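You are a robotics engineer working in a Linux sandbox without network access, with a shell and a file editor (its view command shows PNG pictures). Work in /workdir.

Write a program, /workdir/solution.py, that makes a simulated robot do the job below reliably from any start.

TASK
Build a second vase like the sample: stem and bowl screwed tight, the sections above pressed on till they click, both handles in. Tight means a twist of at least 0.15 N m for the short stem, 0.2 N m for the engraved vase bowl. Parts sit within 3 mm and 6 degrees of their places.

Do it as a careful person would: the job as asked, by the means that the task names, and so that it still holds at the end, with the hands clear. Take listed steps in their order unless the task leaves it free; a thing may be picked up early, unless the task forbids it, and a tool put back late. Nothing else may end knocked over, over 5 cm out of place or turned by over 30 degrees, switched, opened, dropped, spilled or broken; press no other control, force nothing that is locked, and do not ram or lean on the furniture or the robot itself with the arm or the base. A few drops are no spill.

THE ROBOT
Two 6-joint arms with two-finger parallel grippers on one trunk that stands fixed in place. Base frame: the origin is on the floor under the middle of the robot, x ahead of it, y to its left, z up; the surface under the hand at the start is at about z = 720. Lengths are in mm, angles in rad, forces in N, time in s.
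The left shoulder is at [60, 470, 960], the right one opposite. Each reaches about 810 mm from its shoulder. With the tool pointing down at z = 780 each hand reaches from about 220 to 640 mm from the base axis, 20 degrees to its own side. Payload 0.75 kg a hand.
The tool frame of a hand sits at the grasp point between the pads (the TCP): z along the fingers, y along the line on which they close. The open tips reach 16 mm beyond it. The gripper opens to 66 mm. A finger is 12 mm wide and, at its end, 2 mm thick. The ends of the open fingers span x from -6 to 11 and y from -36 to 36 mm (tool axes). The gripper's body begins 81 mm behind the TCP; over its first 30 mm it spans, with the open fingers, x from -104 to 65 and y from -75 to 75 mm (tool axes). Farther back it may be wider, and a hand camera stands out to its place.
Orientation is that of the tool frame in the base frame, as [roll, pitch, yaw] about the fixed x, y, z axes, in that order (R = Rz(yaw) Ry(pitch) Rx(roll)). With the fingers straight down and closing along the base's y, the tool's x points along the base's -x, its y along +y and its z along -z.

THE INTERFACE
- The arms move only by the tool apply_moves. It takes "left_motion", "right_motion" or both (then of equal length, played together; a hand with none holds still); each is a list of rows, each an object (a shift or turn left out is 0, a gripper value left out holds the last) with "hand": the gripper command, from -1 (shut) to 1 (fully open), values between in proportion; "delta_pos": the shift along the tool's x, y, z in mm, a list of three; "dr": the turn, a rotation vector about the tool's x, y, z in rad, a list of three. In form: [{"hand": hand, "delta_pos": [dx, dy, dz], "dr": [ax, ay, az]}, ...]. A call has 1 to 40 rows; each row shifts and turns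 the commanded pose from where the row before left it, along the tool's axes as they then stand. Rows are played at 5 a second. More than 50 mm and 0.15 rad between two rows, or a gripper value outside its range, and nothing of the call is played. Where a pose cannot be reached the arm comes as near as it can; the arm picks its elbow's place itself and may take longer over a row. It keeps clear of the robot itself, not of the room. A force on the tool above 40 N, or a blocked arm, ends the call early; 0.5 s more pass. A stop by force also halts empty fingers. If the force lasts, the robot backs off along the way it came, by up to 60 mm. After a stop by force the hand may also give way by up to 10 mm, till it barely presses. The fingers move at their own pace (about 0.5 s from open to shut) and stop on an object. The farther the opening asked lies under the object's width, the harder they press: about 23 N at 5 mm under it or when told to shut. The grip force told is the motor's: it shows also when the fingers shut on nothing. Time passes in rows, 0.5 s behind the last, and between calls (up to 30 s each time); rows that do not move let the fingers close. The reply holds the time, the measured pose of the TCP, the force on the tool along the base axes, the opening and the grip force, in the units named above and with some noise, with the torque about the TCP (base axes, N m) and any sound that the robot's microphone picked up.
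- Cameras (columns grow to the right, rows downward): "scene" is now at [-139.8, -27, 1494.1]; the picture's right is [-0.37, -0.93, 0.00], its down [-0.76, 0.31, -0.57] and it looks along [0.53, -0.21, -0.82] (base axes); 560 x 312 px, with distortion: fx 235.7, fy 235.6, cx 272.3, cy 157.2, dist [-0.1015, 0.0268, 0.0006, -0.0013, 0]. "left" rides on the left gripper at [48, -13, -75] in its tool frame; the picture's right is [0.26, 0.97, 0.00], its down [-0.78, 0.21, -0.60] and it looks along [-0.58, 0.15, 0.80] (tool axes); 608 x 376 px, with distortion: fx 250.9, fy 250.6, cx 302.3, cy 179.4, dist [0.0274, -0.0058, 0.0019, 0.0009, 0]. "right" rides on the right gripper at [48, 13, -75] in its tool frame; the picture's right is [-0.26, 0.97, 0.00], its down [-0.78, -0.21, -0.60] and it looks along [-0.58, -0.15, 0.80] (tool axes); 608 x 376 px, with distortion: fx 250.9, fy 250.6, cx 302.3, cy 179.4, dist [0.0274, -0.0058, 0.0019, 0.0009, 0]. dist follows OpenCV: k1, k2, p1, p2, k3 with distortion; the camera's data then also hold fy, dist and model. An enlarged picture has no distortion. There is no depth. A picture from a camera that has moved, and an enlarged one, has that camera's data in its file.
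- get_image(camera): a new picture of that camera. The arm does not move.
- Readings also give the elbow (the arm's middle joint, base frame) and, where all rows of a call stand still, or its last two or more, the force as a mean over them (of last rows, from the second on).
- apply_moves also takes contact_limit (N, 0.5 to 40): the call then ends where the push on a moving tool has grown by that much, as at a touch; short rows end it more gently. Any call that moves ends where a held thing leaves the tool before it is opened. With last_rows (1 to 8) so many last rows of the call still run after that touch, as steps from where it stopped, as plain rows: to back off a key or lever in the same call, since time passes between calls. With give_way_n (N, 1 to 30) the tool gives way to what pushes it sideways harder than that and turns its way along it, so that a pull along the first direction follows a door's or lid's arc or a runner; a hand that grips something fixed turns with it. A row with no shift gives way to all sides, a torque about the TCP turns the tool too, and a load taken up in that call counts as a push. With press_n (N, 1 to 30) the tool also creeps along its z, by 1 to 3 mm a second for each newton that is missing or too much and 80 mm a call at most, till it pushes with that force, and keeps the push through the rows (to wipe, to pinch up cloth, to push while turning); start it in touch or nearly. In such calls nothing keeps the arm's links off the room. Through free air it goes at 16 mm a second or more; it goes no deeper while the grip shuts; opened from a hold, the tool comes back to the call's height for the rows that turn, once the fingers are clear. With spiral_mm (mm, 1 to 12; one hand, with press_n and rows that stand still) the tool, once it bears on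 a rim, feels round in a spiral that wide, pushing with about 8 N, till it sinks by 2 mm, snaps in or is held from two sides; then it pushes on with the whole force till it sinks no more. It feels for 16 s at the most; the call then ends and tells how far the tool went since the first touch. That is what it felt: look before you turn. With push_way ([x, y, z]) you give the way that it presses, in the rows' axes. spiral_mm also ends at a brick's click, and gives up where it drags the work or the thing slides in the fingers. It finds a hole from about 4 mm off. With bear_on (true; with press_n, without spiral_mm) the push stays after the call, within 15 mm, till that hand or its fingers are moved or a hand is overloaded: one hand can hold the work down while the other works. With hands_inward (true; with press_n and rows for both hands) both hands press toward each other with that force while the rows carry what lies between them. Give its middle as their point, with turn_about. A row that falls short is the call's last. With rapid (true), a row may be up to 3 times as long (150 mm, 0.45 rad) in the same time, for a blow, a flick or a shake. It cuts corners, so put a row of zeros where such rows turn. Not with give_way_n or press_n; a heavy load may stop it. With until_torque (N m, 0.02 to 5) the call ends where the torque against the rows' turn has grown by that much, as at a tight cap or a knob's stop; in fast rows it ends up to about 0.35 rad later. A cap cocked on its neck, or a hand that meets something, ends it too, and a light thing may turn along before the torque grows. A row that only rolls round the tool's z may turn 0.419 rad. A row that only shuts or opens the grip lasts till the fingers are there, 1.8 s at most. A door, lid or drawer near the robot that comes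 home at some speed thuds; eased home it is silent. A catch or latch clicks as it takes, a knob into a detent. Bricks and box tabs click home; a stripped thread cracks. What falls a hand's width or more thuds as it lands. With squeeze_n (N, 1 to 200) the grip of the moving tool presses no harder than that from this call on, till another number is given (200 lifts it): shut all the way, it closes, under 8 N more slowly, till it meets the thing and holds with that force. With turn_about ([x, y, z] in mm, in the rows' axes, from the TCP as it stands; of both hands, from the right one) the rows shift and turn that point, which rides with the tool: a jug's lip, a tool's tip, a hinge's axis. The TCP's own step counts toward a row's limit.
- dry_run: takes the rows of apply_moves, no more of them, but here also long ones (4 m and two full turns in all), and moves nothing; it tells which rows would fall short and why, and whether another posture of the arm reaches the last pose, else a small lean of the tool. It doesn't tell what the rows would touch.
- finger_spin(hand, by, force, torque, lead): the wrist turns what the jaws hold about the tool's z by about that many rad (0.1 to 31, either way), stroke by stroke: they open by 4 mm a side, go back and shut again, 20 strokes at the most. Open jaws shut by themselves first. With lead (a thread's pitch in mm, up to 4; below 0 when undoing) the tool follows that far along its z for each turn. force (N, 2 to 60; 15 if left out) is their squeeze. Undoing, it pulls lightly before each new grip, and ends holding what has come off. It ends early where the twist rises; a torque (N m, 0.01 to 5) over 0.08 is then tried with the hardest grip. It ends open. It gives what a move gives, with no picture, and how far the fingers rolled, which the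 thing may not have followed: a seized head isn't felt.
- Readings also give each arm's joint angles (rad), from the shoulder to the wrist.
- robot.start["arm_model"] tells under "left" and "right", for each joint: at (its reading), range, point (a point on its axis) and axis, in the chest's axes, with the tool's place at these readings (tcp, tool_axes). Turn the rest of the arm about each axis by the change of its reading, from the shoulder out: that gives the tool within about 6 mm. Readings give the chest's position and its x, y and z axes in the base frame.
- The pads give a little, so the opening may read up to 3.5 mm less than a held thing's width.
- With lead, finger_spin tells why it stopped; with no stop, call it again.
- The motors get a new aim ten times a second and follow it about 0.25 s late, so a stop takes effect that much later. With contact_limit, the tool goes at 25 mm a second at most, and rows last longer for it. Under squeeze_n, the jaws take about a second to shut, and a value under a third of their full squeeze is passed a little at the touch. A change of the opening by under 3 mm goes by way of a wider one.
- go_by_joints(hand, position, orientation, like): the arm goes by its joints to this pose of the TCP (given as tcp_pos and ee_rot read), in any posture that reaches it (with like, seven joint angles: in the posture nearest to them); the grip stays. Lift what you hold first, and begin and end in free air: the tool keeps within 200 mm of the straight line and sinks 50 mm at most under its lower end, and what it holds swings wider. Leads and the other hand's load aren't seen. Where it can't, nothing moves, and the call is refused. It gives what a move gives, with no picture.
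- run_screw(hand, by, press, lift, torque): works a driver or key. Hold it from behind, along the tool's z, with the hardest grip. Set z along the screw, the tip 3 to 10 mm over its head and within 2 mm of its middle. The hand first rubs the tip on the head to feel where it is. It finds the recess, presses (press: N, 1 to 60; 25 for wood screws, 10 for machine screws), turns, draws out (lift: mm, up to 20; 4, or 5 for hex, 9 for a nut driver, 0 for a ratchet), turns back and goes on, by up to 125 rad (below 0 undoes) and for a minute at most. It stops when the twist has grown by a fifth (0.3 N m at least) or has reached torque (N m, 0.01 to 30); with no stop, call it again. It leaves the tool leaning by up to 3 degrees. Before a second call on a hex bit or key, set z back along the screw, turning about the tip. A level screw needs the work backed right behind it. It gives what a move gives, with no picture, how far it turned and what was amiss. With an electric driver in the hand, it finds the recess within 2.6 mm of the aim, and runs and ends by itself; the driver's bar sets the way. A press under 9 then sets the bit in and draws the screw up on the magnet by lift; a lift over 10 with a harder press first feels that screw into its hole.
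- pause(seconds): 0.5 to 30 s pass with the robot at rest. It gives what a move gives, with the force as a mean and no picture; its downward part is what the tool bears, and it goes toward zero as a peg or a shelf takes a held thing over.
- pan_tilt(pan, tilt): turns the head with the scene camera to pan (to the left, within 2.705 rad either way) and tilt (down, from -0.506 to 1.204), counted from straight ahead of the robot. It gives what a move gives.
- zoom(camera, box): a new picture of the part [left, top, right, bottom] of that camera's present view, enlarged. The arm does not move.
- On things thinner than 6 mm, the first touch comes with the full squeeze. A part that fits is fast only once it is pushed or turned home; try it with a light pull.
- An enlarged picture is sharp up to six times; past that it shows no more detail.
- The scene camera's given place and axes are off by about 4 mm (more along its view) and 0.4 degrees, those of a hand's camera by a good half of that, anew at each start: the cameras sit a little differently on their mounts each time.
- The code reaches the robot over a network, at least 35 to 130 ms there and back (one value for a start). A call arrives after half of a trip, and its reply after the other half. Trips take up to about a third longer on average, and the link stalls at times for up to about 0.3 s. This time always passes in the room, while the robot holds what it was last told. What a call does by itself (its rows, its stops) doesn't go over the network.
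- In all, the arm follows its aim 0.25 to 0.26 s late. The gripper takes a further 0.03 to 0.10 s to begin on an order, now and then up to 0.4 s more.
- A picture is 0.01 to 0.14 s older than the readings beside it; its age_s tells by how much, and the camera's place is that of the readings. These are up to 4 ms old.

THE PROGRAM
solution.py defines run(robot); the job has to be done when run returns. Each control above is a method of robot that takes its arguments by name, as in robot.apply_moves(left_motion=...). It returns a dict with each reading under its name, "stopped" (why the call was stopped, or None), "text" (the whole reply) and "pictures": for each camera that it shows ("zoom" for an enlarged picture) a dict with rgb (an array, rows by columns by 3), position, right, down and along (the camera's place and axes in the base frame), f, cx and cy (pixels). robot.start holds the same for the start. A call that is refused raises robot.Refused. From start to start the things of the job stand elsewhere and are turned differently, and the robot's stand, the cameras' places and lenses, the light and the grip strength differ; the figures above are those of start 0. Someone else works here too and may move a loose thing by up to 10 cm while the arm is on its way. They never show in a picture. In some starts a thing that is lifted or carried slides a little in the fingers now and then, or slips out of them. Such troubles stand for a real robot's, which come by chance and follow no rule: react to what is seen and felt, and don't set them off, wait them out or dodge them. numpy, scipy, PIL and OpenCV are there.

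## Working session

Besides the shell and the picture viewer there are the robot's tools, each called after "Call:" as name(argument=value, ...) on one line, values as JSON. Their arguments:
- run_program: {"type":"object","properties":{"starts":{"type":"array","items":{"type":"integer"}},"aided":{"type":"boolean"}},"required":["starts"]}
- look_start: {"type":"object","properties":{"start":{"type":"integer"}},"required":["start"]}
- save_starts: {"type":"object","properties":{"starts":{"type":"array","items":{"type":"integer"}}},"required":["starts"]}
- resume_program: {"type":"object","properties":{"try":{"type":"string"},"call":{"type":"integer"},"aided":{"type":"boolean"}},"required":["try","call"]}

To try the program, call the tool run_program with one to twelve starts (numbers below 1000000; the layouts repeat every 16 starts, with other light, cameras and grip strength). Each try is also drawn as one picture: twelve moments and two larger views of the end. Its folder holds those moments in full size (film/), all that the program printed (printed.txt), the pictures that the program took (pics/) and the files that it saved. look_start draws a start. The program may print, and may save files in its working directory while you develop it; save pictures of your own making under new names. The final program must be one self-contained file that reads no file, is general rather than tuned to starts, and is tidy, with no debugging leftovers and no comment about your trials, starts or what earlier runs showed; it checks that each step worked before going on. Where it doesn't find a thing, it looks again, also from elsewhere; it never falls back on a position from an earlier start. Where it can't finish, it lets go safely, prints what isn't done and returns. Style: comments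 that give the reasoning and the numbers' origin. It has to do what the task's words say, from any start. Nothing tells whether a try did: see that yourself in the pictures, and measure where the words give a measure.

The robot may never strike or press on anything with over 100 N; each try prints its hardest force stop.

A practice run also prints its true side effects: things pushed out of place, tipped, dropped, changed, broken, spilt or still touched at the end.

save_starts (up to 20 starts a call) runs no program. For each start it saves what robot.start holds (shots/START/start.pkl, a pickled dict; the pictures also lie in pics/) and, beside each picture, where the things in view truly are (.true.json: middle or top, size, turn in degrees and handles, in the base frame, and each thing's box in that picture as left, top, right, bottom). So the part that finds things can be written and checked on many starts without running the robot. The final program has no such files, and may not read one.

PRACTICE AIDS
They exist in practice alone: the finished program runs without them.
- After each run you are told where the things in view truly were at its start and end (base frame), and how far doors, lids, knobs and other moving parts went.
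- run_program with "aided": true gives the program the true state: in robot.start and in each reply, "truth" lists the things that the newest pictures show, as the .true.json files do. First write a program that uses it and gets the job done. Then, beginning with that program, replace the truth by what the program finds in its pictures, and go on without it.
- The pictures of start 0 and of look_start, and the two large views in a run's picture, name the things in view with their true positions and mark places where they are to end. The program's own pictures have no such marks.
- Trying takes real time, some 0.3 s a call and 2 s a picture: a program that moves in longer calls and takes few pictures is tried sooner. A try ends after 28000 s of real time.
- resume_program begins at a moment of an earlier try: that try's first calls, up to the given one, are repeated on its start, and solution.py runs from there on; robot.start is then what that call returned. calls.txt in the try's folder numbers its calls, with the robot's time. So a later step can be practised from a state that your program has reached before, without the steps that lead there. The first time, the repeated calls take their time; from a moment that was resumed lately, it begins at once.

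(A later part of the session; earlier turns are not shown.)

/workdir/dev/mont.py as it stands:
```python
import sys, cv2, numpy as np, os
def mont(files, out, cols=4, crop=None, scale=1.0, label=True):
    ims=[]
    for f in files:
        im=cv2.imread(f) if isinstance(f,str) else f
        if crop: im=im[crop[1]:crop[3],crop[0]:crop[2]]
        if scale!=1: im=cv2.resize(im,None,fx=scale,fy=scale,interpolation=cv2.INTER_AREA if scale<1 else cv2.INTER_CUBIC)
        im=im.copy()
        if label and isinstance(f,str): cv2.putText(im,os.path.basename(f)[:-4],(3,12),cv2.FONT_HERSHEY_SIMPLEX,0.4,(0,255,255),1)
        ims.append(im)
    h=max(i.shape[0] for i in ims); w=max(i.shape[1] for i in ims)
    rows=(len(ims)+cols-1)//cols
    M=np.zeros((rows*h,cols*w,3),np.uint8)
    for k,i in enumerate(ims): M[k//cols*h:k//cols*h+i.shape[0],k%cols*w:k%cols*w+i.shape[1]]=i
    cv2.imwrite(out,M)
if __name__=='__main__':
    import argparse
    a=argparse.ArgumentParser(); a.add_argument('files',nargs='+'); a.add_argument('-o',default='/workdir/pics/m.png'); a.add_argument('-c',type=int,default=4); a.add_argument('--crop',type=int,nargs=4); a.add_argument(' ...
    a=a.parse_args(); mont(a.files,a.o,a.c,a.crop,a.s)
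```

```bash
cd /workdir; for f in job0 h0 x9 x10 x11 x12 ckpt dcell lib layouts surv show show2; do echo "### $f"; cat dev/$f.py; done
```

```text
### job0

GRIP = dict(foot=28, bead=3.5, stem=11, bowl=40, band=4, shoulder=4, collar=4, neck=10, knop=7, mouth=37)   # height of the tips
class Job(DCell):
    def locate(s, arm, name):
        b = s.loose[name]; mid = apply(b.pose, [0, 0, b.shape.height / 2]); s.tag = name
        v = s.look(arm.hand, mid, max(b.shape.radius, b.shape.height / 2) + 14)
        scene = [b] + s.bystanders(name) + s.hands()
        sh, sc = best_shift(v, [b], scene, 7 * v.scale(mid))
        d = v.pose[:3, :2] @ sh / v.scale(mid); ray = unit(mid - v.eye); b.pose = shifted(b.pose, d - ray * d[2] / ray[2])
        m = b.mover = Mover(mid, spread((4, 4, 0.8), (0.004, 0.004, 0.06)))
        q = fit([(v, None)], scene, (3, 2, 1.2, 0.8, 0.5)); s.mark(v, scene)
        b.pose = m.motion @ b.pose; b.mover = None
        print('locate', name, q[0], (b.pose[:3, 3] - [*s.true[name]['centre'][:2], TABLE]).round(1))
        return m.cov
    def pick(s, arm, name, lean=0., turn=0., x=1.5):
        b = s.loose[name]
        def grasp():
            P = apply(b.pose, [0, 0, GRIP[name]])
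            return facing(P, heading(P - arm.chain.shoulder), lean, turn) @ frame([-x, 0, -16])
        if not s.go(arm, grasp() @ frame([0, 0, -48]), opening=OPEN): print('no way', name); return False
        s.locate(arm, name)
        T = grasp(); top = max(b.shape.height - GRIP[name] + 3, 8)
        if name in ('stem', 'bowl'):
            arm.settle(T @ frame([0, 0, -top]), within=0.5); arm.shift([0, 0, -top], 4)
            arm.shift(T[:3, 3] - arm.tool[:3, 3])
        else:
            arm.glide(T @ frame([0, 0, -top]), 8)
            arm.shift(np.r_[(T @ frame([0, 0, -top]))[:2, 3] - arm.tool[:2, 3], 0])
            arm.glide(T, 5)
            if abs(T[2, 3] - arm.tool[2, 3]) > 1: arm.shift(T[:3, 3] - arm.tool[:3, 3])
        e = difference(T, arm.tool)
        arm.grip(0)
        arm.held = Body(b.shape, inverse(arm.tool) @ b.pose); arm.held.pose[1, 3] = 0; del s.loose[name]
        print('gripped', name, 'gap', arm.gap, 'err', e[:3].round(1), np.degrees(e[3:]).round(1), 'held', arm.held.pose[:3, 3])
        arm.glide(shifted(arm.tool, [0, 0, 60]), 8)
        return True
    def observe(s, arm, slack=0.3):
        side = arm.other; top = apply(s.vase, [0, 0, s.seat()])
        cov = s.vase_cov + spread(slack, 0.002)
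        vm = Mover(top, cov); bodies = s.sections(vm); focus = bodies[-2:]; hm = None
        if arm.held is not None:
            pose = arm.tool @ arm.held.pose; sh = arm.held.shape; mid = apply(pose, [0, 0, sh.height / 2])
            hm = Mover(mid, spread(2, 0.04)); held = Body(sh, pose, hm); bodies.append(held)
            own = s.look(arm.hand, (mid + top) / 2, max(sh.radius, 20) + 16)
            at = (mid + top) / 2; span = max(sh.radius, (mid[2] - top[2] + sh.height / 2) / 2 + 16)
        else:
            own = s.look(arm.hand, top, 48); at = top; span = 50
        sv = s.look(side.hand, at, span)
        scene = bodies + s.hands(arm) + s.bystanders()
        shift, sc = best_shift(sv, [b for b in scene if b.drawn], scene, 8 * sv.scale(at))
        sv.pose = shifted(sv.pose, -sv.pose[:3, :2] @ shift / sv.scale(at))
        cam = Mover(at, spread(3, 0.008))
        q = fit([(own, None), (sv, cam)], scene, (2.5, 1.5, 1, 0.7, 0.5))
        s.mark(own, scene); s.mark(sv, scene)
        s.vase = vm.motion @ s.vase; s.vase_cov = vm.cov
        txt = 'observe %s vase %s cam %s' % (' '.join('%d:%.2f' % x for x in q[max(len(bodies) - 3, 0):len(bodies) + 2] if x[0]), vm.x[:3], (sv.pose[:3, :2] @ shift / sv.scale(at) - cam.x[:3]).round(1))
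        if hm is not None:
            arm.held.pose = inverse(arm.tool) @ hm.motion @ held.pose
            rel = inverse(s.vase @ frame([0, 0, s.seat()])) @ arm.tool @ arm.held.pose
            txt += ' held %s %s rel %s tilt %.1f' % (hm.x[:3], np.degrees(hm.x[3:5]).round(1), s.vase[:3, :3] @ rel[:3, 3], math.degrees(math.acos(min(rel[2, 2], 1))))
        print(txt)
    def over(s, arm, R, height, keep=False):
        """Tool pose, turned like R, with the held part `height` above its seat."""
        if not keep: R = rot(swing(R @ arm.held.pose[:3, 2], s.vase[:3, 2])) @ R
        return frame(apply(s.vase, [0, 0, s.seat() + height]) - R @ arm.held.pose[:3, 3], R)
    def state(s, arm, tag):
        P = apply(arm.tool, arm.held.pose[:3, 3]) if arm.held is not None else arm.tool[:3, 3]
        print('  ', tag, P - apply(s.vase, [0, 0, s.seat()]), 'F', arm.force, 'T', arm.torque, 'lag', (1000 * (arm.q - arm.aim)).round(0), 'gap', arm.gap)
    def align(s, arm, turn=0., keep=False):
        last = SHAPES[s.built[-1]]; depth = last.height - last.seat if s.built[-1] != 'bead' else 11.1
        R = facing([0, 0, 0], heading(s.vase[:3, 3] - arm.chain.shoulder), 0, turn)[:3, :3]
        s.go(arm, s.over(arm, R, depth + 22, keep))
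        arm.glide(s.over(arm, R, depth + 12, keep), 5)
        s.observe(arm)
        for k in range(2):
            n = s.ncalls; ok = arm.settle(s.over(arm, R, depth + 2.5, keep), arm.held.pose[:3, 3]); print('   settle', ok, s.ncalls - n)
            s.observe(arm, 0.15)
            e = s.over(arm, R, depth + 2.5, keep) @ arm.held.pose; e = e[:3, 3] - apply(arm.tool, arm.held.pose[:3, 3])
            if norm(e[:2]) < 0.6: break
        return depth
    def roll(s, arm, angle, rate=0.4, **kw):
        n = int(abs(angle) / rate) + 1
        return arm.play([arm.command @ frame(R=rot([0, 0, angle * k / n])) for k in range(1, n + 1)], **kw)
    def press(s, arm, F, rows=4, q=None):
        P = apply(arm.tool, arm.held.pose[:3, 3]) if arm.held is not None else apply(arm.tool, [3.5, 0, 16])
        return arm.ramp(arm.pushing(arm.q if q is None else q, vec(0, 0, -F), P), rows, 1)
    def turn(s, arm, angle, rate=0.14, sink=0., **kw):
        n = int(abs(angle) / rate) + 1; P = arm.held.pose[:3, 3] * [1, 1, 0]
        return arm.play([shifted(arm.command @ twist(vec(0, 0, 0, 0, 0, angle * k / n), P), [0, 0, -sink * k / n]) for k in range(1, n + 1)], **kw)
    def yaws(s, names):
        print('   yaw', [(n, s.true[n]['yaw'], s.true[n]['centre']) for n in names])
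    def regrip(s, arm, name, tip, x=3.5, turn=-2.7):
        s.press(arm, 0); P = arm.tool @ arm.held.pose; sh = arm.held.shape
        arm.grip(min(2 * sh.radius + 14, 66))
        def pose(): at = apply(P, [0, 0, tip]); return facing(at, heading(at - arm.chain.shoulder), 0, turn) @ frame([-x, 0, -16])
        T = pose(); a = abs(arm.q[5] - arm.posture(T)[5])
        if a > 0.3: s.turn(arm, -a)
        arm.glide(T, 3); arm.held.pose = inverse(arm.tool) @ P
        s.observe(arm, 1.0); P = arm.tool @ arm.held.pose; T = pose()
        for k in range(4):
            e = difference(T, arm.tool)
            if norm(e[:2]) < 0.8 and abs(e[2]) < 0.6: break
            arm.shift(e[:3])
        e = difference(T, arm.tool); arm.grip(0); arm.held.pose = inverse(arm.tool) @ P; print('   regrip', k, 'err', e[:3], 'gap', arm.gap)
    def screw(s, arm, name, forces, tip, below):
        for k, F in enumerate(forces):
            s.regrip(arm, name, tip)
            s.press(arm, F); s.state(arm, 'press')
            for j in range(3):
                s.turn(arm, 1.8, sink=0.4); s.state(arm, 'roll')
            s.observe(arm, 1.0); s.yaws(below + [name]); print('   held', arm.held.pose[:3, 3])
### h0

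HANDLE = Shape('brass', [Tube([0, 18.8, 2, 26, 9.1, 33.5, 16.5, 41.3, 18.4, 50.9, 18.8, 63.1, 12.5, 72.9, 5.2, 77.8, -3.4, 75.9, -6.1, 69.2, -3.7, 63.9, 1.4, 62.1], 3.95),
                         box((-5.05, 5.05), (-5.05, 5.05), (12, 18.7)), box((-3, 3), (-3, 3), (0, 12))], 25, 82)
BLOCK = Shape('wood', [box((-50, 50), (-25, 25), (0, 24))], 56, 24)
HOLD = facing([6, 0, 77.5], math.pi, 0.52) @ frame([-3.5, 0, -9.5])
### x9

def run(robot):
    c = restore(robot); a = c.arms['left']; b = c.arms['right']
    def click(name, d):
        a.shift([0, 0, -(d + 2.5 - 1.5)], 1.5); c.state(a, 'down'); c.heard = ''
        for F in (6, 9, 12, 15, 18, 21):
            c.press(a, F, 2); c.state(a, 'press %d' % F)
            if 'snap' in c.heard or 'click' in c.heard: break
        c.observe(a)
        c.press(a, 0, 2); a.grip(min(66, a.gap + 16)); a.held = None; c.built.append(name)
        a.glide(shifted(a.tool, [0, 0, SHAPES[name].height - GRIP[name] + 15]), 8)
    try:
        SHAPES['shoulder'].radius = 38; SHAPES['mouth'].radius = 29
        click('band', 6)
        for name in ORDER[5:]:
            c.tag = name; hd = heading(c.vase[:3, 3] - a.chain.shoulder)
            if name in ('neck', 'mouth'): c.watch(b, c.vase[:3, 3] + [0, 0, c.seat() + 15], hd + math.pi / 2)
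            turn = 0.; put = 0.
            if name == 'shoulder':
                P = c.loose[name].pose
                turn = wrap(heading(P[:3, 3] - a.chain.shoulder) - heading(P[:3, 0]), math.pi)
                put = wrap(hd - heading(c.vase[:3, 3] - b.chain.shoulder), math.pi)
            c.pick(a, name, turn=turn, x=3.5); c.tag = name
            d = c.align(a, put)
            click(name, d)
            if name == 'shoulder':
                sh = c.true['shoulder']; print(sh)
            checkpoint(c, name)
        c.park(a)
        print(c.true)
    finally:
        c.save()
### x10

def run(robot):
    c = restore(robot); a = c.arms['left']; b = c.arms['right']
    try:
        SHAPES['shoulder'].radius = 38; SHAPES['mouth'].radius = 29
        t = c.true['handle block']; B = frame([*t['centre'][:2], TABLE], rot(UP * math.radians(t['yaw'])))
        c.loose['block'] = Body(BLOCK, B); del c.fixed[3]
        for k, u in enumerate((-28, 28)): c.loose['handle%d' % k] = Body(HANDLE, B @ frame([u, 0, 12], rot(-UP * math.pi / 2)))
        h = c.loose['handle0']; P = h.pose[:3, 3] + [0, 0, 45]; c.tag = 'handle'
        c.park(a); c.park(b)
        print('watch', c.watch(a, P, 0., 100)); c.look('left', P, 55); c.look('left', P + [54, -17, 0], 55)
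        print('go', c.go(b, h.pose @ HOLD @ frame([0, 0, -40]), opening=40), b.q)
        v = c.look('right', P, 55); bodies = list(c.loose.values()); scene = bodies + c.hands()
        m = Mover(P, spread((4, 4, 1.5), (0.004, 0.004, 0.06)))
        for body in bodies: body.mover = m
        print(fit([(v, None)], scene, (4, 3, 2, 1.2, 0.8)), m.x); c.mark(v, scene)
        for body in bodies: body.pose = m.motion @ body.pose; body.mover = None
        T = h.pose @ HOLD
        b.glide(T @ frame([0, 0, -10]), 6); b.glide(T, 4); b.shift(T[:3, 3] - b.tool[:3, 3]); print('err', difference(T, b.tool))
        c.look('right', P, 55); c.look('left', P, 55)
        b.grip(0); print('gap', b.gap, b.force)
        b.held = Body(HANDLE, inverse(b.tool) @ h.pose); del c.loose['handle0']
        c.look('right', P, 55); c.look('left', P, 55)
        T = b.tool
        for k in range(1, 5):
            b.glide(shifted(T, [0, 0, 5 * k]), 2.5); print(b.tool[:3, 3] - T[:3, 3], b.force, b.gap)
        c.look('left', P, 55)
        b.glide(shifted(T, [0, 0, 110]), 8)
        checkpoint(c, 'hold')
        for turn in (0, -0.7, -1.3):
            Q = apply(b.tool @ b.held.pose, [0, 0, 41])
            if turn: print(c.go(b, twist(vec(0, 0, 0, 0, 0, -0.65), Q) @ b.tool))
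            c.look('right', Q, 50); c.look('left', Q, 50); c.look('left', Q - [0, 0, 28], 20); c.look('right', Q - [0, 0, 30], 20)
            for r in c.rec[-4:]: r['held'] = b.tool @ b.held.pose
        print(c.true['scroll handle'], c.true['handle block'])
    finally:
        c.save()
### x11

def sections(s, mover=None):
    return [Body(SHAPES[name], s.vase @ frame([0, 0, s.seat(k)], rot(UP * s.turns.get(name, 0))), mover) for k, name in enumerate(s.built)] + [Body(HANDLE, s.vase @ T, mover) for T in s.handles]
Job.sections = sections
def socket(c, k): return frame([0, 0, c.seat(5)], rot(UP * (c.turns['shoulder'] + math.pi * k))) @ frame(LUG - [0, 0, 12])
def obs(s, arm, k, slack):
    side = arm.other; top = apply(s.vase @ socket(s, k), [0, 0, 12])
    vm = Mover(top, s.vase_cov + spread(slack, (0.002 + slack * 0.002, 0.002 + slack * 0.002, 0.03 * slack))); bodies = s.sections(vm)
    pose = arm.tool @ arm.held.pose; hm = Mover(apply(pose, [6, 0, 77]), spread(1.0, 0.04)); held = Body(HANDLE, pose, hm); bodies.append(held)
    own = s.look(arm.hand, top + [0, 0, 18], 42); sv = s.look(side.hand, top + [0, 0, 25], 55)
    scene = bodies + s.hands(arm) + s.bystanders()
    if slack > 1:
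        shift, sc = best_shift(own, bodies[:-1], scene, 8 * own.scale(top)); vm.x[:3] = own.pose[:3, :2] @ shift / own.scale(top); print('own shift', vm.x[:3])
    shift, sc = best_shift(sv, [b for b in scene if b.drawn], scene, 10 * sv.scale(top))
    sv.pose = shifted(sv.pose, -sv.pose[:3, :2] @ shift / sv.scale(top)); cam = Mover(top, spread(3, 0.008))
    q = fit([(own, None), (sv, cam)], scene, (3, 2.5, 1.5, 1, 0.7, 0.5)); s.mark(own, scene); s.mark(sv, scene)
    s.vase = vm.motion @ s.vase; s.vase_cov = vm.cov; arm.held.pose = inverse(arm.tool) @ hm.motion @ held.pose
    rel = inverse(s.vase @ socket(s, k)) @ arm.tool @ arm.held.pose
    print('obs', ' '.join('%d:%.2f' % x for x in q if x[0]), 'vase', vm.x[:3], np.degrees(vm.x[3:]), 'held', hm.x[:3], np.degrees(hm.x[3:]), 'REL', rel[:3, 3], np.degrees(rotvec(rel[:3, :3])))
def insert(c, b, k):
    def over(out, up): return c.vase @ socket(c, k) @ frame([out, 0, up]) @ inverse(b.held.pose)
    def state(tag): print('  ', tag, (inverse(c.vase @ socket(c, k)) @ b.tool @ b.held.pose)[:3, 3], 'F', b.force, 'gap', b.gap)
    S = c.vase @ socket(c, k); c.tag = 'insert'
    print('watch', c.watch(b.other, S[:3, 3] + [0, 0, 25], heading(S[:3, 0]) + math.pi / 2))
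    print('go', c.go(b, over(45, 30)), b.q); b.glide(over(0, 22), 6); obs(c, b, k, 3.)
    for j in range(2):
        print('settle', b.settle(over(0, 14.5), b.held.pose[:3, 3], 0.3)); obs(c, b, k, 0.15)
        e = (inverse(c.vase @ socket(c, k)) @ b.tool @ b.held.pose)[:3, 3]
        if norm(e[:2]) < 0.45: break
    checkpoint(c, 'over%d' % k); c.heard = ''
    for j in range(4): b.shift([0, 0, -3.3], 1.2); state('down')
    obs(c, b, k, 0.5)
    for F in (6, 9, 12, 15):
        c.press(b, F, 2); state('press %d' % F)
        if c.heard: break
    obs(c, b, k, 0.5)
    c.press(b, 0, 2); b.grip(30); b.held = None; c.handles.append(socket(c, k)); b.glide(b.tool @ frame([0, 0, -45]), 6)
def run(robot):
    c = restore(robot); a = c.arms['left']; b = c.arms['right']
    try:
        SHAPES['shoulder'].radius = 38; SHAPES['mouth'].radius = 29
        c.turns = {'shoulder': math.radians(64) - heading(c.vase[:3, 0]), 'mouth': math.radians(-121) - heading(c.vase[:3, 0])}; c.handles = []
        insert(c, b, 1); print(c.true['scroll handle']); checkpoint(c, 'h1')
        c.park(b)
        P = apply(c.vase, [0, 0, c.seat(9) + 37]); T = facing(P, heading(P - a.chain.shoulder), 0, -1.6) @ frame([-3.5, 0, -16])
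        print('go', c.go(a, shifted(T, [0, 0, 30]), opening=OPEN)); c.look('left', P, 45)
        a.glide(T, 4); a.shift(T[:3, 3] - a.tool[:3, 3]); a.grip(0); print('gap', a.gap)
        a.held = Body(SHAPES['mouth'], frame([3.5, 0, 16]))
        for j in range(3): c.turn(a, math.pi / 3); print(a.force, a.torque, a.tool[:3, 3] - T[:3, 3])
        c.look('left', P, 45); c.yaws(['foot', 'stem', 'bowl', 'band', 'shoulder', 'collar', 'neck', 'knop', 'mouth'])
        a.grip(66); a.held = None; a.glide(shifted(a.tool, [0, 0, 30]), 6); c.look('left', P, 45); c.look('scene')
        c.yaws(['foot', 'shoulder', 'mouth'])
    finally:
        c.save()
### x12

def run(robot):
    c = DCell(robot); a = c.arms['left']; b = c.arms['right']
    try:
        c.park(a); c.park(b)
        c.call('pan_tilt', pan=0.05, tilt=0.9); c.look('scene')
        for x in (330, 560):
            for y in (-260, 60, 380): c.look('scene', vec(x, y, 740), 150)
        for r in c.rec: r['true'] = c.true
        if 'sample vase' in c.true and abs(c.true['sample vase']['centre'][1] + 115) < 1:
            for x in (110, 150, 190, 230):
                T = facing([x, 150, 960], 0.)
                D = inverse(a.command) @ T
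                r = robot.dry_run(left_motion=[{'delta_pos': D[:3, 3].tolist(), 'dr': rotvec(D[:3, :3]).tolist()}] + [{'delta_pos': [0, 0, 10]}] * 20)
                print(x, r['text'][:400])
    finally:
        c.save()
### ckpt

import pickle, io, base64, zlib
def _registry(robot):
    reg = {'robot': robot}
    reg.update({'class ' + k: v for k, v in globals().items() if isinstance(v, type) and v.__module__ == Arm.__module__})
    reg.update({'shape ' + k: v for k, v in SHAPES.items()})
    reg.update({'const ' + k: v for k, v in globals().items() if isinstance(v, Shape)})
    return reg
def checkpoint(cell, name):
    ids = {id(v): k for k, v in _registry(cell.robot).items()}
    keep = {k: cell.__dict__.pop(k) for k in ('rec', 'r') if k in cell.__dict__}
    class P(pickle.Pickler):
        def persistent_id(s, o):
            if isinstance(o, np.ndarray) and o.size > 100000: return 'blank %s' % ' '.join(map(str, o.shape))
            return ids.get(id(o))
    f = io.BytesIO(); P(f).dump(cell); cell.__dict__.update(keep)
    open('ck_%s.txt' % name, 'w').write('STATE = %r\n' % base64.b64encode(zlib.compress(f.getvalue())).decode())
    print('checkpoint', name, 'call', cell.ncalls)
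def restore(robot):
    reg = _registry(robot)
    class U(pickle.Unpickler):
        def persistent_load(s, k): return np.zeros([int(x) for x in k.split()[1:]], np.float32) if k.startswith('blank') else reg[k]
    cell = U(io.BytesIO(zlib.decompress(base64.b64decode(STATE)))).load(); cell.rec = []
    return cell
### dcell

import sys
np.set_printoptions(precision=2, suppress=True, linewidth=200)
NAMES={'vase foot':'foot','black foot bead':'bead','short stem':'stem','engraved vase bowl':'bowl','copper band':'band','lugged shoulder':'shoulder','copper collar':'collar','black neck':'neck','round knop':'knop','fluted mouth':'mouth'}
STD = ('time_s', 'left_', 'right_', 'chest', 'head pan')
def extra(r): return ' | '.join(l for l in r['text'].split('\n') if not l.startswith(STD) and 'joints allow' not in l)
class DCell(Cell):
    def __init__(s, robot):
        s.ncalls = 0; s.rec = []; s.true = {}; s.tag = ''; s.note(robot.start.get('truth'))
        Cell.__init__(s, robot)
    def note(s, truth):
        for t in truth or []: s.true[NAMES.get(t['name'], t['name'])] = t
    def call(s, name, **kw):
        s.ncalls += 1; r = Cell.call(s, name, **kw); s.r = r; s.note(r.get('truth'))
        if 'left_tcp_pos' in r and extra(r): print('   #', s.ncalls, name, extra(r))
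        return r
    def look(s, camera, at=None, span=30.):
        v = Cell.look(s, camera, at, span); p = s.r['pictures']
        s.rec.append(dict(tag=sys._getframe(1).f_code.co_name + ' ' + s.tag, camera=camera, pic=p.get('zoom') or p[camera], pose=v.pose, table=s.greys[camera], tools={h: a.tool for h, a in s.arms.items()}, gaps={h: a.gap for h, a in s.arms.items()}, truth=s.r.get('truth'), view=None))
        v.index = len(s.rec) - 1
        return v
    def mark(s, v, bodies):
        pts = [Outline(v, b, bodies, 7) for b in bodies if b.drawn]
        s.rec[v.index]['dots'] = [(o.uv, o.rim) for o in pts]; s.rec[v.index]['fitpose'] = v.pose
    def save(s): pickle.dump(s.rec, open('rec.pkl', 'wb'))
    def from_truth(s):
        for n in ORDER:
            t = s.true[n]; s.loose[n] = Body(SHAPES[n], frame([*t['centre'][:2], TABLE], rot(UP * math.radians(t['yaw']))))
        c = s.true['sample vase']['centre']; b = s.true['handle block']['centre']
        s.fixed = [(c[0], c[1], 60, 950), (c[0], c[1], 32, 1010), (c[0] - 80, c[1] - 20, 42, 750), (b[0], b[1], 56, 816), (c[0] + 259, c[1] + 495, 100, 850)]
### lib
import os,glob,sys,pickle,json
_src=''.join(open(f).read() for f in sorted(glob.glob('/workdir/src/[a-z]_*.py')))
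exec(compile(_src,'/workdir/dev/_all.py','exec')); open('/workdir/dev/_all.py','w').write(_src)
sys.path.insert(0,'/workdir/dev')
from mont import mont
np.set_printoptions(precision=2,suppress=True,linewidth=200)
NAMES={'vase foot':'foot','black foot bead':'bead','short stem':'stem','engraved vase bowl':'bowl','copper band':'band','lugged shoulder':'shoulder','copper collar':'collar','black neck':'neck','round knop':'knop','fluted mouth':'mouth'}
def truth_bodies(truth):
    out={}
    for t in truth:
        if t['name'] in NAMES:
            n=NAMES[t['name']]; out[n]=Body(SHAPES[n],frame([t['centre'][0],t['centre'][1],TABLE],rot(UP*math.radians(t['yaw']))))
    return out
def draw(view,bodies,S=1,pixels=4,crop=None):
    im=np.clip(view.rgb,0,255).astype(np.uint8)[:,:,::-1].copy()
    if S!=1: im=cv2.resize(im,None,fx=S,fy=S,interpolation=cv2.INTER_CUBIC)
    for b in bodies:
        if not b.drawn: continue
        o=Outline(view,b,bodies,pixels)
        for uv,rim in zip(o.uv,o.rim):
            cv2.circle(im,tuple(int(x) for x in ((uv+0.5)*S-0.5)*16),14,(0,255,0) if rim else (255,0,255),-1,cv2.LINE_AA,4)
    if crop is not None:
        c=view.project(crop[0])*S; h=crop[1]
        im=cv2.getRectSubPix(im,(2*h,2*h),(float(int(c[0])),float(int(c[1]))))
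    return im
def mkview(pic,pose=None,table=None):
    rgb=np.float32(pic['rgb'])
    return View(pic,pose,np.median(rgb[:len(rgb)*2//3].reshape(-1,3),axis=0) if table is None else table)
def loadpic(f):
    p=json.load(open(f+'.json')); p['rgb']=cv2.imread(f+'.png')[:,:,::-1].copy(); return p
def stack_bodies(T,mover=None,upto=10):
    z=0;out=[]
    for n in ORDER[:upto]:
        out.append(Body(SHAPES[n],T@frame([0,0,z]),mover)); z+=SHAPES[n].seat
    return out
### layouts
from lib import *
def layout(k):
    out={}; 
    for f in sorted(glob.glob('/workdir/shots/%d/pics/*.true.json'%k)):
        d=json.load(open(f)); d=d if isinstance(d,list) else d.get('things',d)
        for t in d:
            n=NAMES.get(t['name'],t['name'])
            if n=='scroll handle': continue
            out[n]=t
    return out
if __name__=='__main__':
    Z=[]
    for k in range(16):
        L=layout(k); im=np.full((330,460,3),255,np.uint8); s=0.4
        P=lambda x,y:(int((600-y)*s),int((820-x)*s))
        for y in (470,-470):
            cv2.circle(im,P(60,y),4,(0,0,0),-1); cv2.circle(im,P(60,y),int(590*s),(200,200,200),1)
        for n,t in L.items():
            c=t['centre']
            if n in SHAPES:
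                cv2.circle(im,P(*c[:2]),int(SHAPES[n].radius*s),(0,0,255) if n=='foot' else (0,120,0),1); cv2.putText(im,n[:3],P(*c[:2]),0,0.3,(0,0,0),1)
            elif 'size' in t:
                a=math.radians(t['yaw']); u=np.array([math.cos(a),math.sin(a)]); w=np.array([-u[1],u[0]])
                pts=[P(*(np.array(c[:2])+i*u*t['size'][0]/2+j*w*t['size'][1]/2)) for i,j in ((1,1),(1,-1),(-1,-1),(-1,1))]
                cv2.polylines(im,[np.array(pts)],True,(200,0,0),1)
        cv2.putText(im,'%d missing %s'%(k,[n for n in ORDER if n not in L]),(3,12),0,0.4,(0,0,0),1); cv2.rectangle(im,(0,0),(459,329),(0,0,0)); Z.append(im)
        sv=np.array(L['sample vase']['centre'][:2]) if 'sample vase' in L else None
        rel=np.array([np.array(L[n]['centre'][:2])-sv for n in ORDER if n in L])
        print(k,'sample',sv,'rel x',rel[:,0].min(),rel[:,0].max(),'y',rel[:,1].min(),rel[:,1].max(),'foot',np.array(L['foot']['centre'][:2])-sv,'block',np.array(L['handle block']['centre'][:2])-sv,L['handle block']['yaw'],'far',[(n,int(math.hypot(L[n]['centre'][0]-60,L[n]['centre'][1]-470))) for n in ORDER if n in L and math.hypot(L[n]['centre'][0]-60,L[n]['centre'][1]-470)>585])
    mont(Z,'/workdir/pics/m.png',4)
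### surv
from lib import *
from layouts import layout
def load(k):
    R=pickle.load(open(glob.glob('/workdir/runs/02[56]_start%d'%k)[-1]+'/rec.pkl','rb'))
    return R
STARTS=[k for k in range(16,32) if k!=27]
### show
import pickle,sys,cv2,numpy as np
sys.path.insert(0,'/workdir/dev')
from mont import mont
import glob,re
run=glob.glob('/workdir/runs/%s_*'%sys.argv[1])[0]
R=pickle.load(open(run+'/rec.pkl','rb'))
pat=sys.argv[2]; cols=int(sys.argv[3]) if len(sys.argv)>3 else 3; sc=float(sys.argv[4]) if len(sys.argv)>4 else 1
ims=[]
for i,r in enumerate(R):
    if re.search(pat,'#%d %s'%(i,r['tag'])):
        im=r['pic']['rgb'][:,:,::-1]
        im=np.ascontiguousarray(im)
        for uv,rim in r.get('dots',[]) if len(sys.argv)<6 else []:
            for p,k in zip(uv,rim): cv2.circle(im,tuple(int(x) for x in p*16),14,(0,255,0) if k else (255,0,255),-1,cv2.LINE_AA,4)
        if r['camera']!='scene': im=im[::-1,::-1]
        im=cv2.resize(np.ascontiguousarray(im),None,fx=sc,fy=sc,interpolation=cv2.INTER_AREA); cv2.putText(im,'%d %s'%(i,r['tag']),(3,12),0,0.45,(0,255,255),1); ims.append(im)
print(len(ims)); mont(ims,'/workdir/pics/m.png',cols)
### show2
import pickle,sys,cv2,glob,numpy as np
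sys.path.insert(0,'/workdir/dev')
from mont import mont
R=pickle.load(open(glob.glob('/workdir/runs/*_start%s'%sys.argv[1])[-1]+'/rec.pkl','rb'))
mont([np.ascontiguousarray(R[i]['pic']['rgb'][:,:,::-1]) for i in (6,5,4,3,2,1,0)],'/workdir/pics/m.png',3)
```

```bash
cd /workdir; cat dev/x7.py dev/x8.py; ls runs | tail -30; ls runs/024_start12 runs/026_start31; cat shots/0/pics/000_scene.true.json | head -c 3500
```

```text
def run(robot):
    c = restore(robot); a = c.arms['left']; b = c.arms['right']
    try:
        a.shift([0, 0, -12.5], 1.5); c.state(a, 'down'); c.yaws(['foot', 'stem'])
        c.screw(a, 'stem', (10, 10, 12, 16), 23.0, ['foot'])
        c.press(a, 0); a.grip(50); a.held = None; c.built.append('stem'); a.glide(shifted(a.tool, [0, 0, 45]), 8); c.observe(a, 1.0)
        checkpoint(c, 'stem')
        c.watch(b, c.vase[:3, 3] + [0, 0, 90], heading(c.vase[:3, 3] - a.chain.shoulder) + math.pi / 2)
        c.pick(a, 'bowl', x=3.5); c.tag = 'bowl'
        d = c.align(a, -2.7, True)
        checkpoint(c, 'bowl0')
        for k in range(3): a.shift([0, 0, -3.5], 1.5); c.state(a, 'down')
        c.observe(a)
    finally:
        c.save()

def run(robot):
    c = restore(robot); a = c.arms['left']; b = c.arms['right']
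    try:
        a.shift([0, 0, -10.5], 1.5); c.state(a, 'down'); c.yaws(['foot', 'stem', 'bowl'])
        c.screw(a, 'bowl', (12, 12, 12, 26), 51.2, ['foot', 'stem'])
        c.press(a, 0); a.grip(66); a.held = None; c.built.append('bowl'); a.glide(shifted(a.tool, [0, 0, 45]), 8); c.observe(a, 1.0)
        c.yaws(['foot', 'stem', 'bowl'])
        checkpoint(c, 'bowl')
        c.watch(b, c.vase[:3, 3] + [0, 0, 120], heading(c.vase[:3, 3] - a.chain.shoulder) + math.pi / 2)
        c.pick(a, 'band', x=3.5); c.tag = 'band'
        d = c.align(a)
        checkpoint(c, 'band0')
        for k in range(3): a.shift([0, 0, -3.], 1.5); c.state(a, 'down')
        for F in (6, 9, 12, 15, 18): c.press(a, F, 2); c.state(a, 'press %d' % F)
        c.observe(a)
    finally:
        c.save()
010_start6
011_start6
012_start6
013_start12
014_start12
015_start12
016_start12
017_start12
018_start12
019_start12
020_start12
021_start12
022_start12
023_start12
024_start12
025_start16
025_start17
025_start18
025_start19
025_start20
025_start21
025_start22
025_start23
026_start24
026_start25
026_start26
026_start28
026_start29
026_start30
026_start31
runs/024_start12:
calls.txt
ck_h1.txt
ck_over1.txt
film
film.png
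pics
printed.txt
rec.pkl
solution.py

runs/026_start31:
calls.txt
film
film.png
pics
printed.txt
rec.pkl
solution.py
{"time_s": 0.0, "things": [{"name": "vase foot", "centre": [467.0, -12.0, 741.0], "size": [66.0, 66.0, 43.0], "yaw": -84.0, "tilt": 0, "foot_top_z": [720.0, 763.0], "box": [206, 144, 223, 158]}, {"name": "black foot bead", "centre": [481.0, 95.0, 725.0], "size": [37.0, 37.0, 10.0], "yaw": 109.0, "tilt": 0, "foot_top_z": [720.0, 730.0], "box": [184, 153, 193, 161]}, {"name": "scroll handle", "centre": [519.0, -257.0, 773.0], "size": [36.0, 10.0, 82.0], "yaw": -98.0, "tilt": 1, "foot_top_z": [732.0, 814.0], "box": [262, 110, 270, 123]}, {"name": "scroll handle", "centre": [464.0, -249.0, 773.0], "size": [36.0, 10.0, 82.0], "yaw": -98.0, "tilt": 1, "foot_top_z": [732.0, 814.0], "box": [265, 120, 273, 133]}, {"name": "short stem", "centre": [477.0, -99.0, 740.0], "size": [28.0, 28.0, 40.0], "yaw": 179.0, "tilt": 0, "foot_top_z": [720.0, 760.0], "box": [230, 136, 238, 145]}, {"name": "engraved vase bowl", "centre": [626.0, -154.0, 748.0], "size": [58.0, 58.0, 56.0], "yaw": -176.0, "tilt": 0, "foot_top_z": [720.0, 776.0], "box": [229, 103, 242, 118]}, {"name": "copper band", "centre": [375.0, 28.0, 731.0], "size": [60.0, 60.0, 22.0], "yaw": 85.0, "tilt": 0, "foot_top_z": [720.0, 742.0], "box": [201, 164, 219, 180]}, {"name": "lugged shoulder", "centre": [562.0, 83.0, 745.0], "size": [76.0, 58.0, 50.0], "yaw": 176.0, "tilt": 0, "foot_top_z": [720.0, 770.0], "box": [180, 131, 194, 147]}, {"name": "copper collar", "centre": [543.0, 6.0, 730.0], "size": [32.0, 32.0, 21.0], "yaw": 76.0, "tilt": 0, "foot_top_z": [720.0, 741.0], "box": [202, 135, 210, 142]}, {"name": "black neck", "centre": [503.0, 227.0, 741.0], "size": [26.0, 26.0, 43.0], "yaw": 90.0, "tilt": 0, "foot_top_z":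 [720.0, 763.0], "box": [149, 155, 158, 166]}, {"name": "round knop", "centre": [406.0, -152.0, 734.0], "size": [31.0, 31.0, 29.0], "yaw": 1.0, "tilt": 0, "foot_top_z": [720.0, 749.0], "box": [248, 146, 256, 154]}, {"name": "fluted mouth", "centre": [548.0, 166.0, 743.0], "size": [55.0, 55.0, 45.0], "yaw": -94.0, "tilt": 0, "foot_top_z": [720.0, 765.0], "box": [158, 138, 172, 153]}, {"name": "handle block", "centre": [493.0, -246.0, 732.0], "size": [100.0, 50.0, 24.0], "yaw": -8.0, "tilt": 0, "foot_top_z": [720.0, 744.0], "box": [258, 118, 274, 140]}, {"name": "sample vase", "centre": [605.0, -315.0, 864.0], "size": [111.0, 66.0, 288.0], "yaw": -90.0, "tilt": 0, "foot_top_z": [720.0, 1008.0], "box": [261, 62, 283, 114]}, {"name": "sample sign", "centre": [525.0, -335.0, 733.0], "size": [74.0, 36.0, 27.0], "yaw": -90.0, "tilt": 0, "foot_top_z": [720.0, 747.0], "box": [273, 111, 291, 124]}]}
```

```bash
cd /workdir; python3 dev/layouts.py; python3 dev/show2.py 22; cp pics/m.png pics/s22.png; python3 dev/layouts.py >/dev/null; cat runs/024_start12/printed.txt | head -80
```

```text
0 sample [ 605. -315.] rel x -230.0 21.0 y 161.0 542.0 foot [-138.  303.] block [-112.   69.] -8.0 far [('foot', 630), ('stem', 705), ('bowl', 842), ('shoulder', 633), ('collar', 669), ('knop', 711)]
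1 sample [ 555. -315.] rel x -197.0 42.0 y -14.0 568.0 foot [-180.  190.] block [-146.   66.] -4.0 far [('foot', 673), ('bead', 759), ('bowl', 838), ('collar', 586), ('knop', 852), ('mouth', 685)]
2 sample [ 555. -215.] rel x -234.0 8.0 y -51.0 560.0 foot [-33. 255.] block [-137.  102.] -27.0 far [('foot', 631), ('bead', 786), ('bowl', 731), ('collar', 618)]
3 sample [ 505. -165.] rel x -240.0 11.0 y -39.0 532.0 foot [  9. 294.] block [-171.  106.] -23.0 far [('bowl', 724), ('neck', 612)]
4 sample [ 555. -315.] rel x -213.0 28.0 y 152.0 599.0 foot [-13. 255.] block [-171.   52.] 22.0 far [('foot', 716), ('bead', 692), ('stem', 616), ('bowl', 784), ('shoulder', 647), ('collar', 611), ('knop', 691)]
5 sample [ 505. -165.] rel x -236.0 9.0 y 66.0 570.0 foot [-24. 248.] block [-95. 147.] 16.0 far [('bead', 659)]
6 sample [ 455. -315.] rel x -231.0 -33.0 y 120.0 479.0 foot [-33. 286.] block [-162.   94.] 14.0 far [('foot', 616), ('bead', 746), ('bowl', 697), ('band', 648)]
7 sample [ 455. -165.] rel x -192.0 35.0 y 155.0 623.0 foot [-58. 272.] block [-136.  109.] -11.0 far [('bowl', 628)]
8 sample [ 555. -165.] rel x -237.0 25.0 y 154.0 607.0 foot [-68. 253.] block [-183.   74.] 1.0 far [('bead', 616)]
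9 sample [ 555. -215.] rel x -217.0 26.0 y 124.0 583.0 foot [-63. 207.] block [-178.   75.] 14.0 far [('foot', 644), ('bowl', 765), ('band', 625)]
10 sample [ 455. -165.] rel x -216.0 7.0 y 135.0 597.0 foot [-18. 255.] block [-191.   71.] 8.0 far [('bowl', 608)]
11 sample [ 505. -265.] rel x -184.0 -16.0 y 190.0 562.0 foot [-16. 319.] block [-58. 107.] -11.0 far [('foot', 597), ('bead', 636), ('bowl', 611), ('knop', 679)]
12 sample [ 505. -115.] rel x -217.0 31.0 y 247.0 581.0 foot [-131.  247.] block [-172.   27.] -17.0 far []
13 sample [ 455. -315.] rel x -185.0 38.0 y 165.0 579.0 foot [-88. 267.] block [-177.   53.] 10.0 far [('foot', 602), ('stem', 630), ('bowl', 676), ('collar', 592)]
14 sample [ 455. -265.] rel x -231.0 25.0 y 97.0 617.0 foot [-231.  617.] block [-119.  134.] 7.0 far [('knop', 746)]
15 sample [ 455. -215.] rel x -223.0 7.0 y 136.0 597.0 foot [-12. 335.] block [-178.   46.] 3.0 far [('bead', 601), ('bowl', 614)]
watch True
go True [ 1.12  0.51  1.18 -0.    0.96 -0.02]
own shift [ 0.91 -0.93 -0.44]
obs 4:0.75 131:0.95 314:0.90 127:0.97 66:0.94 32:0.81 266:0.89 132:0.81 vase [ 2.57  0.08 -3.17] [0.09 0.72 0.33] held [-0.08 -0.05  0.14] [ 0.34 -0.33 -0.07] REL [ 2.69 -2.05 24.9 ] [ 1.1   0.26 -0.44]
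settle True
obs 6:0.67 145:0.93 326:0.90 128:0.97 60:1.00 32:0.62 283:0.90 159:0.82 vase [-0.25 -0.22  0.4 ] [ 0.19 -0.04  0.01] held [-0.39 -0.65  0.38] [ 0.22 -0.04 -0.08] REL [ 0.05 -0.16 14.24] [ 0.14  0.09 -0.32]
checkpoint over1 call 471
   down [-0.35 -0.3  11.16] F [1.2 0.5 0.3] gap 7.2
   down [ 0.03 -0.05  6.08] F [0.6 1.4 0.5] gap 7.2
   down [ 0.1  -0.18  3.74] F [0.9 0.1 0.8] gap 7.2
   down [ 0.22 -0.36  0.56] F [1.  0.  2.1] gap 7.2
obs 15:0.93 167:0.93 322:0.89 132:0.97 55:0.96 37:0.49 241:0.87 206:0.79 vase [-0.33 -0.35  0.19] [-0.04  0.04 -0.2 ] held [-0.2  -0.25  0.2 ] [0.28 0.3  0.84] REL [-0.1  -0.89  0.58] [-0.11  0.21  0.78]
   press 6 [ 0.8  -0.12 -0.33] F [1.2 0.7 6.4] gap 7.2
   press 9 [ 3.13  0.07 -0.63] F [ 1.6  2.8 10.1] gap 7.2
   press 12 [ 5.31  0.2  -0.95] F [ 2.4  5.1 12.9] gap 7.2
   press 15 [ 9.89  0.08 -1.35] F [-0.1  1.  15.1] gap 7.2
obs 5:1.00 5:0.80 3:0.67 38:0.92 179:0.94 296:0.84 120:1.00 48:1.00 33:0.76 262:0.56 207:0.86 vase [-0.58 -2.2   0.04] [ 0.85 -0.42 -0.26] held [0.14 0.44 0.88] [0.71 1.3  0.46] REL [ 7.33 -2.42 -0.36] [-1.44 -2.69  1.42]
{'name': 'scroll handle', 'centre': [340.0, 104.0, 905.0], 'size': [36.0, 10.0, 82.0], 'yaw': -116.0, 'tilt': 2, 'foot_top_z': [863.0, 947.0]}
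checkpoint h1 call 486
go True
gap 52.1
[-2.6  2.2  0.5] [ 0.08 -0.06  0.17] [-0.68  0.13  1.3 ]
[-0.6  1.7 -0.4] [ 0.1  -0.11  0.19] [-0.35 -1.17  1.13]
[ 3.6 -2.2  3.1] [-0.12 -0.16  0.21] [-1.95 -3.97  1.28]
   yaw [('foot', -89.0, [361.0, 136.0, 741.0]), ('stem', 130.0, [361.0, 136.0, 772.0]), ('bowl', 164.0, [361.0, 136.0, 810.0]), ('band', 30.0, [361.0, 136.0, 843.0]), ('shoulder', -113.0, [361.0, 136.0, 873.0]), ('collar', 23.0, [361.0, 136.0, 902.0]), ('neck', -29.0, [361.0, 135.0, 927.0]), ('knop', -180.0, [361.0, 135.0, 956.0]), ('mouth', 61.0, [361.0, 135.0, 986.0])]
   yaw [('foot', -89.0, [361.0, 136.0, 741.0]), ('shoulder', -113.0, [361.0, 136.0, 873.0]), ('mouth', 61.0, [361.0, 136.0, 986.0])]
```

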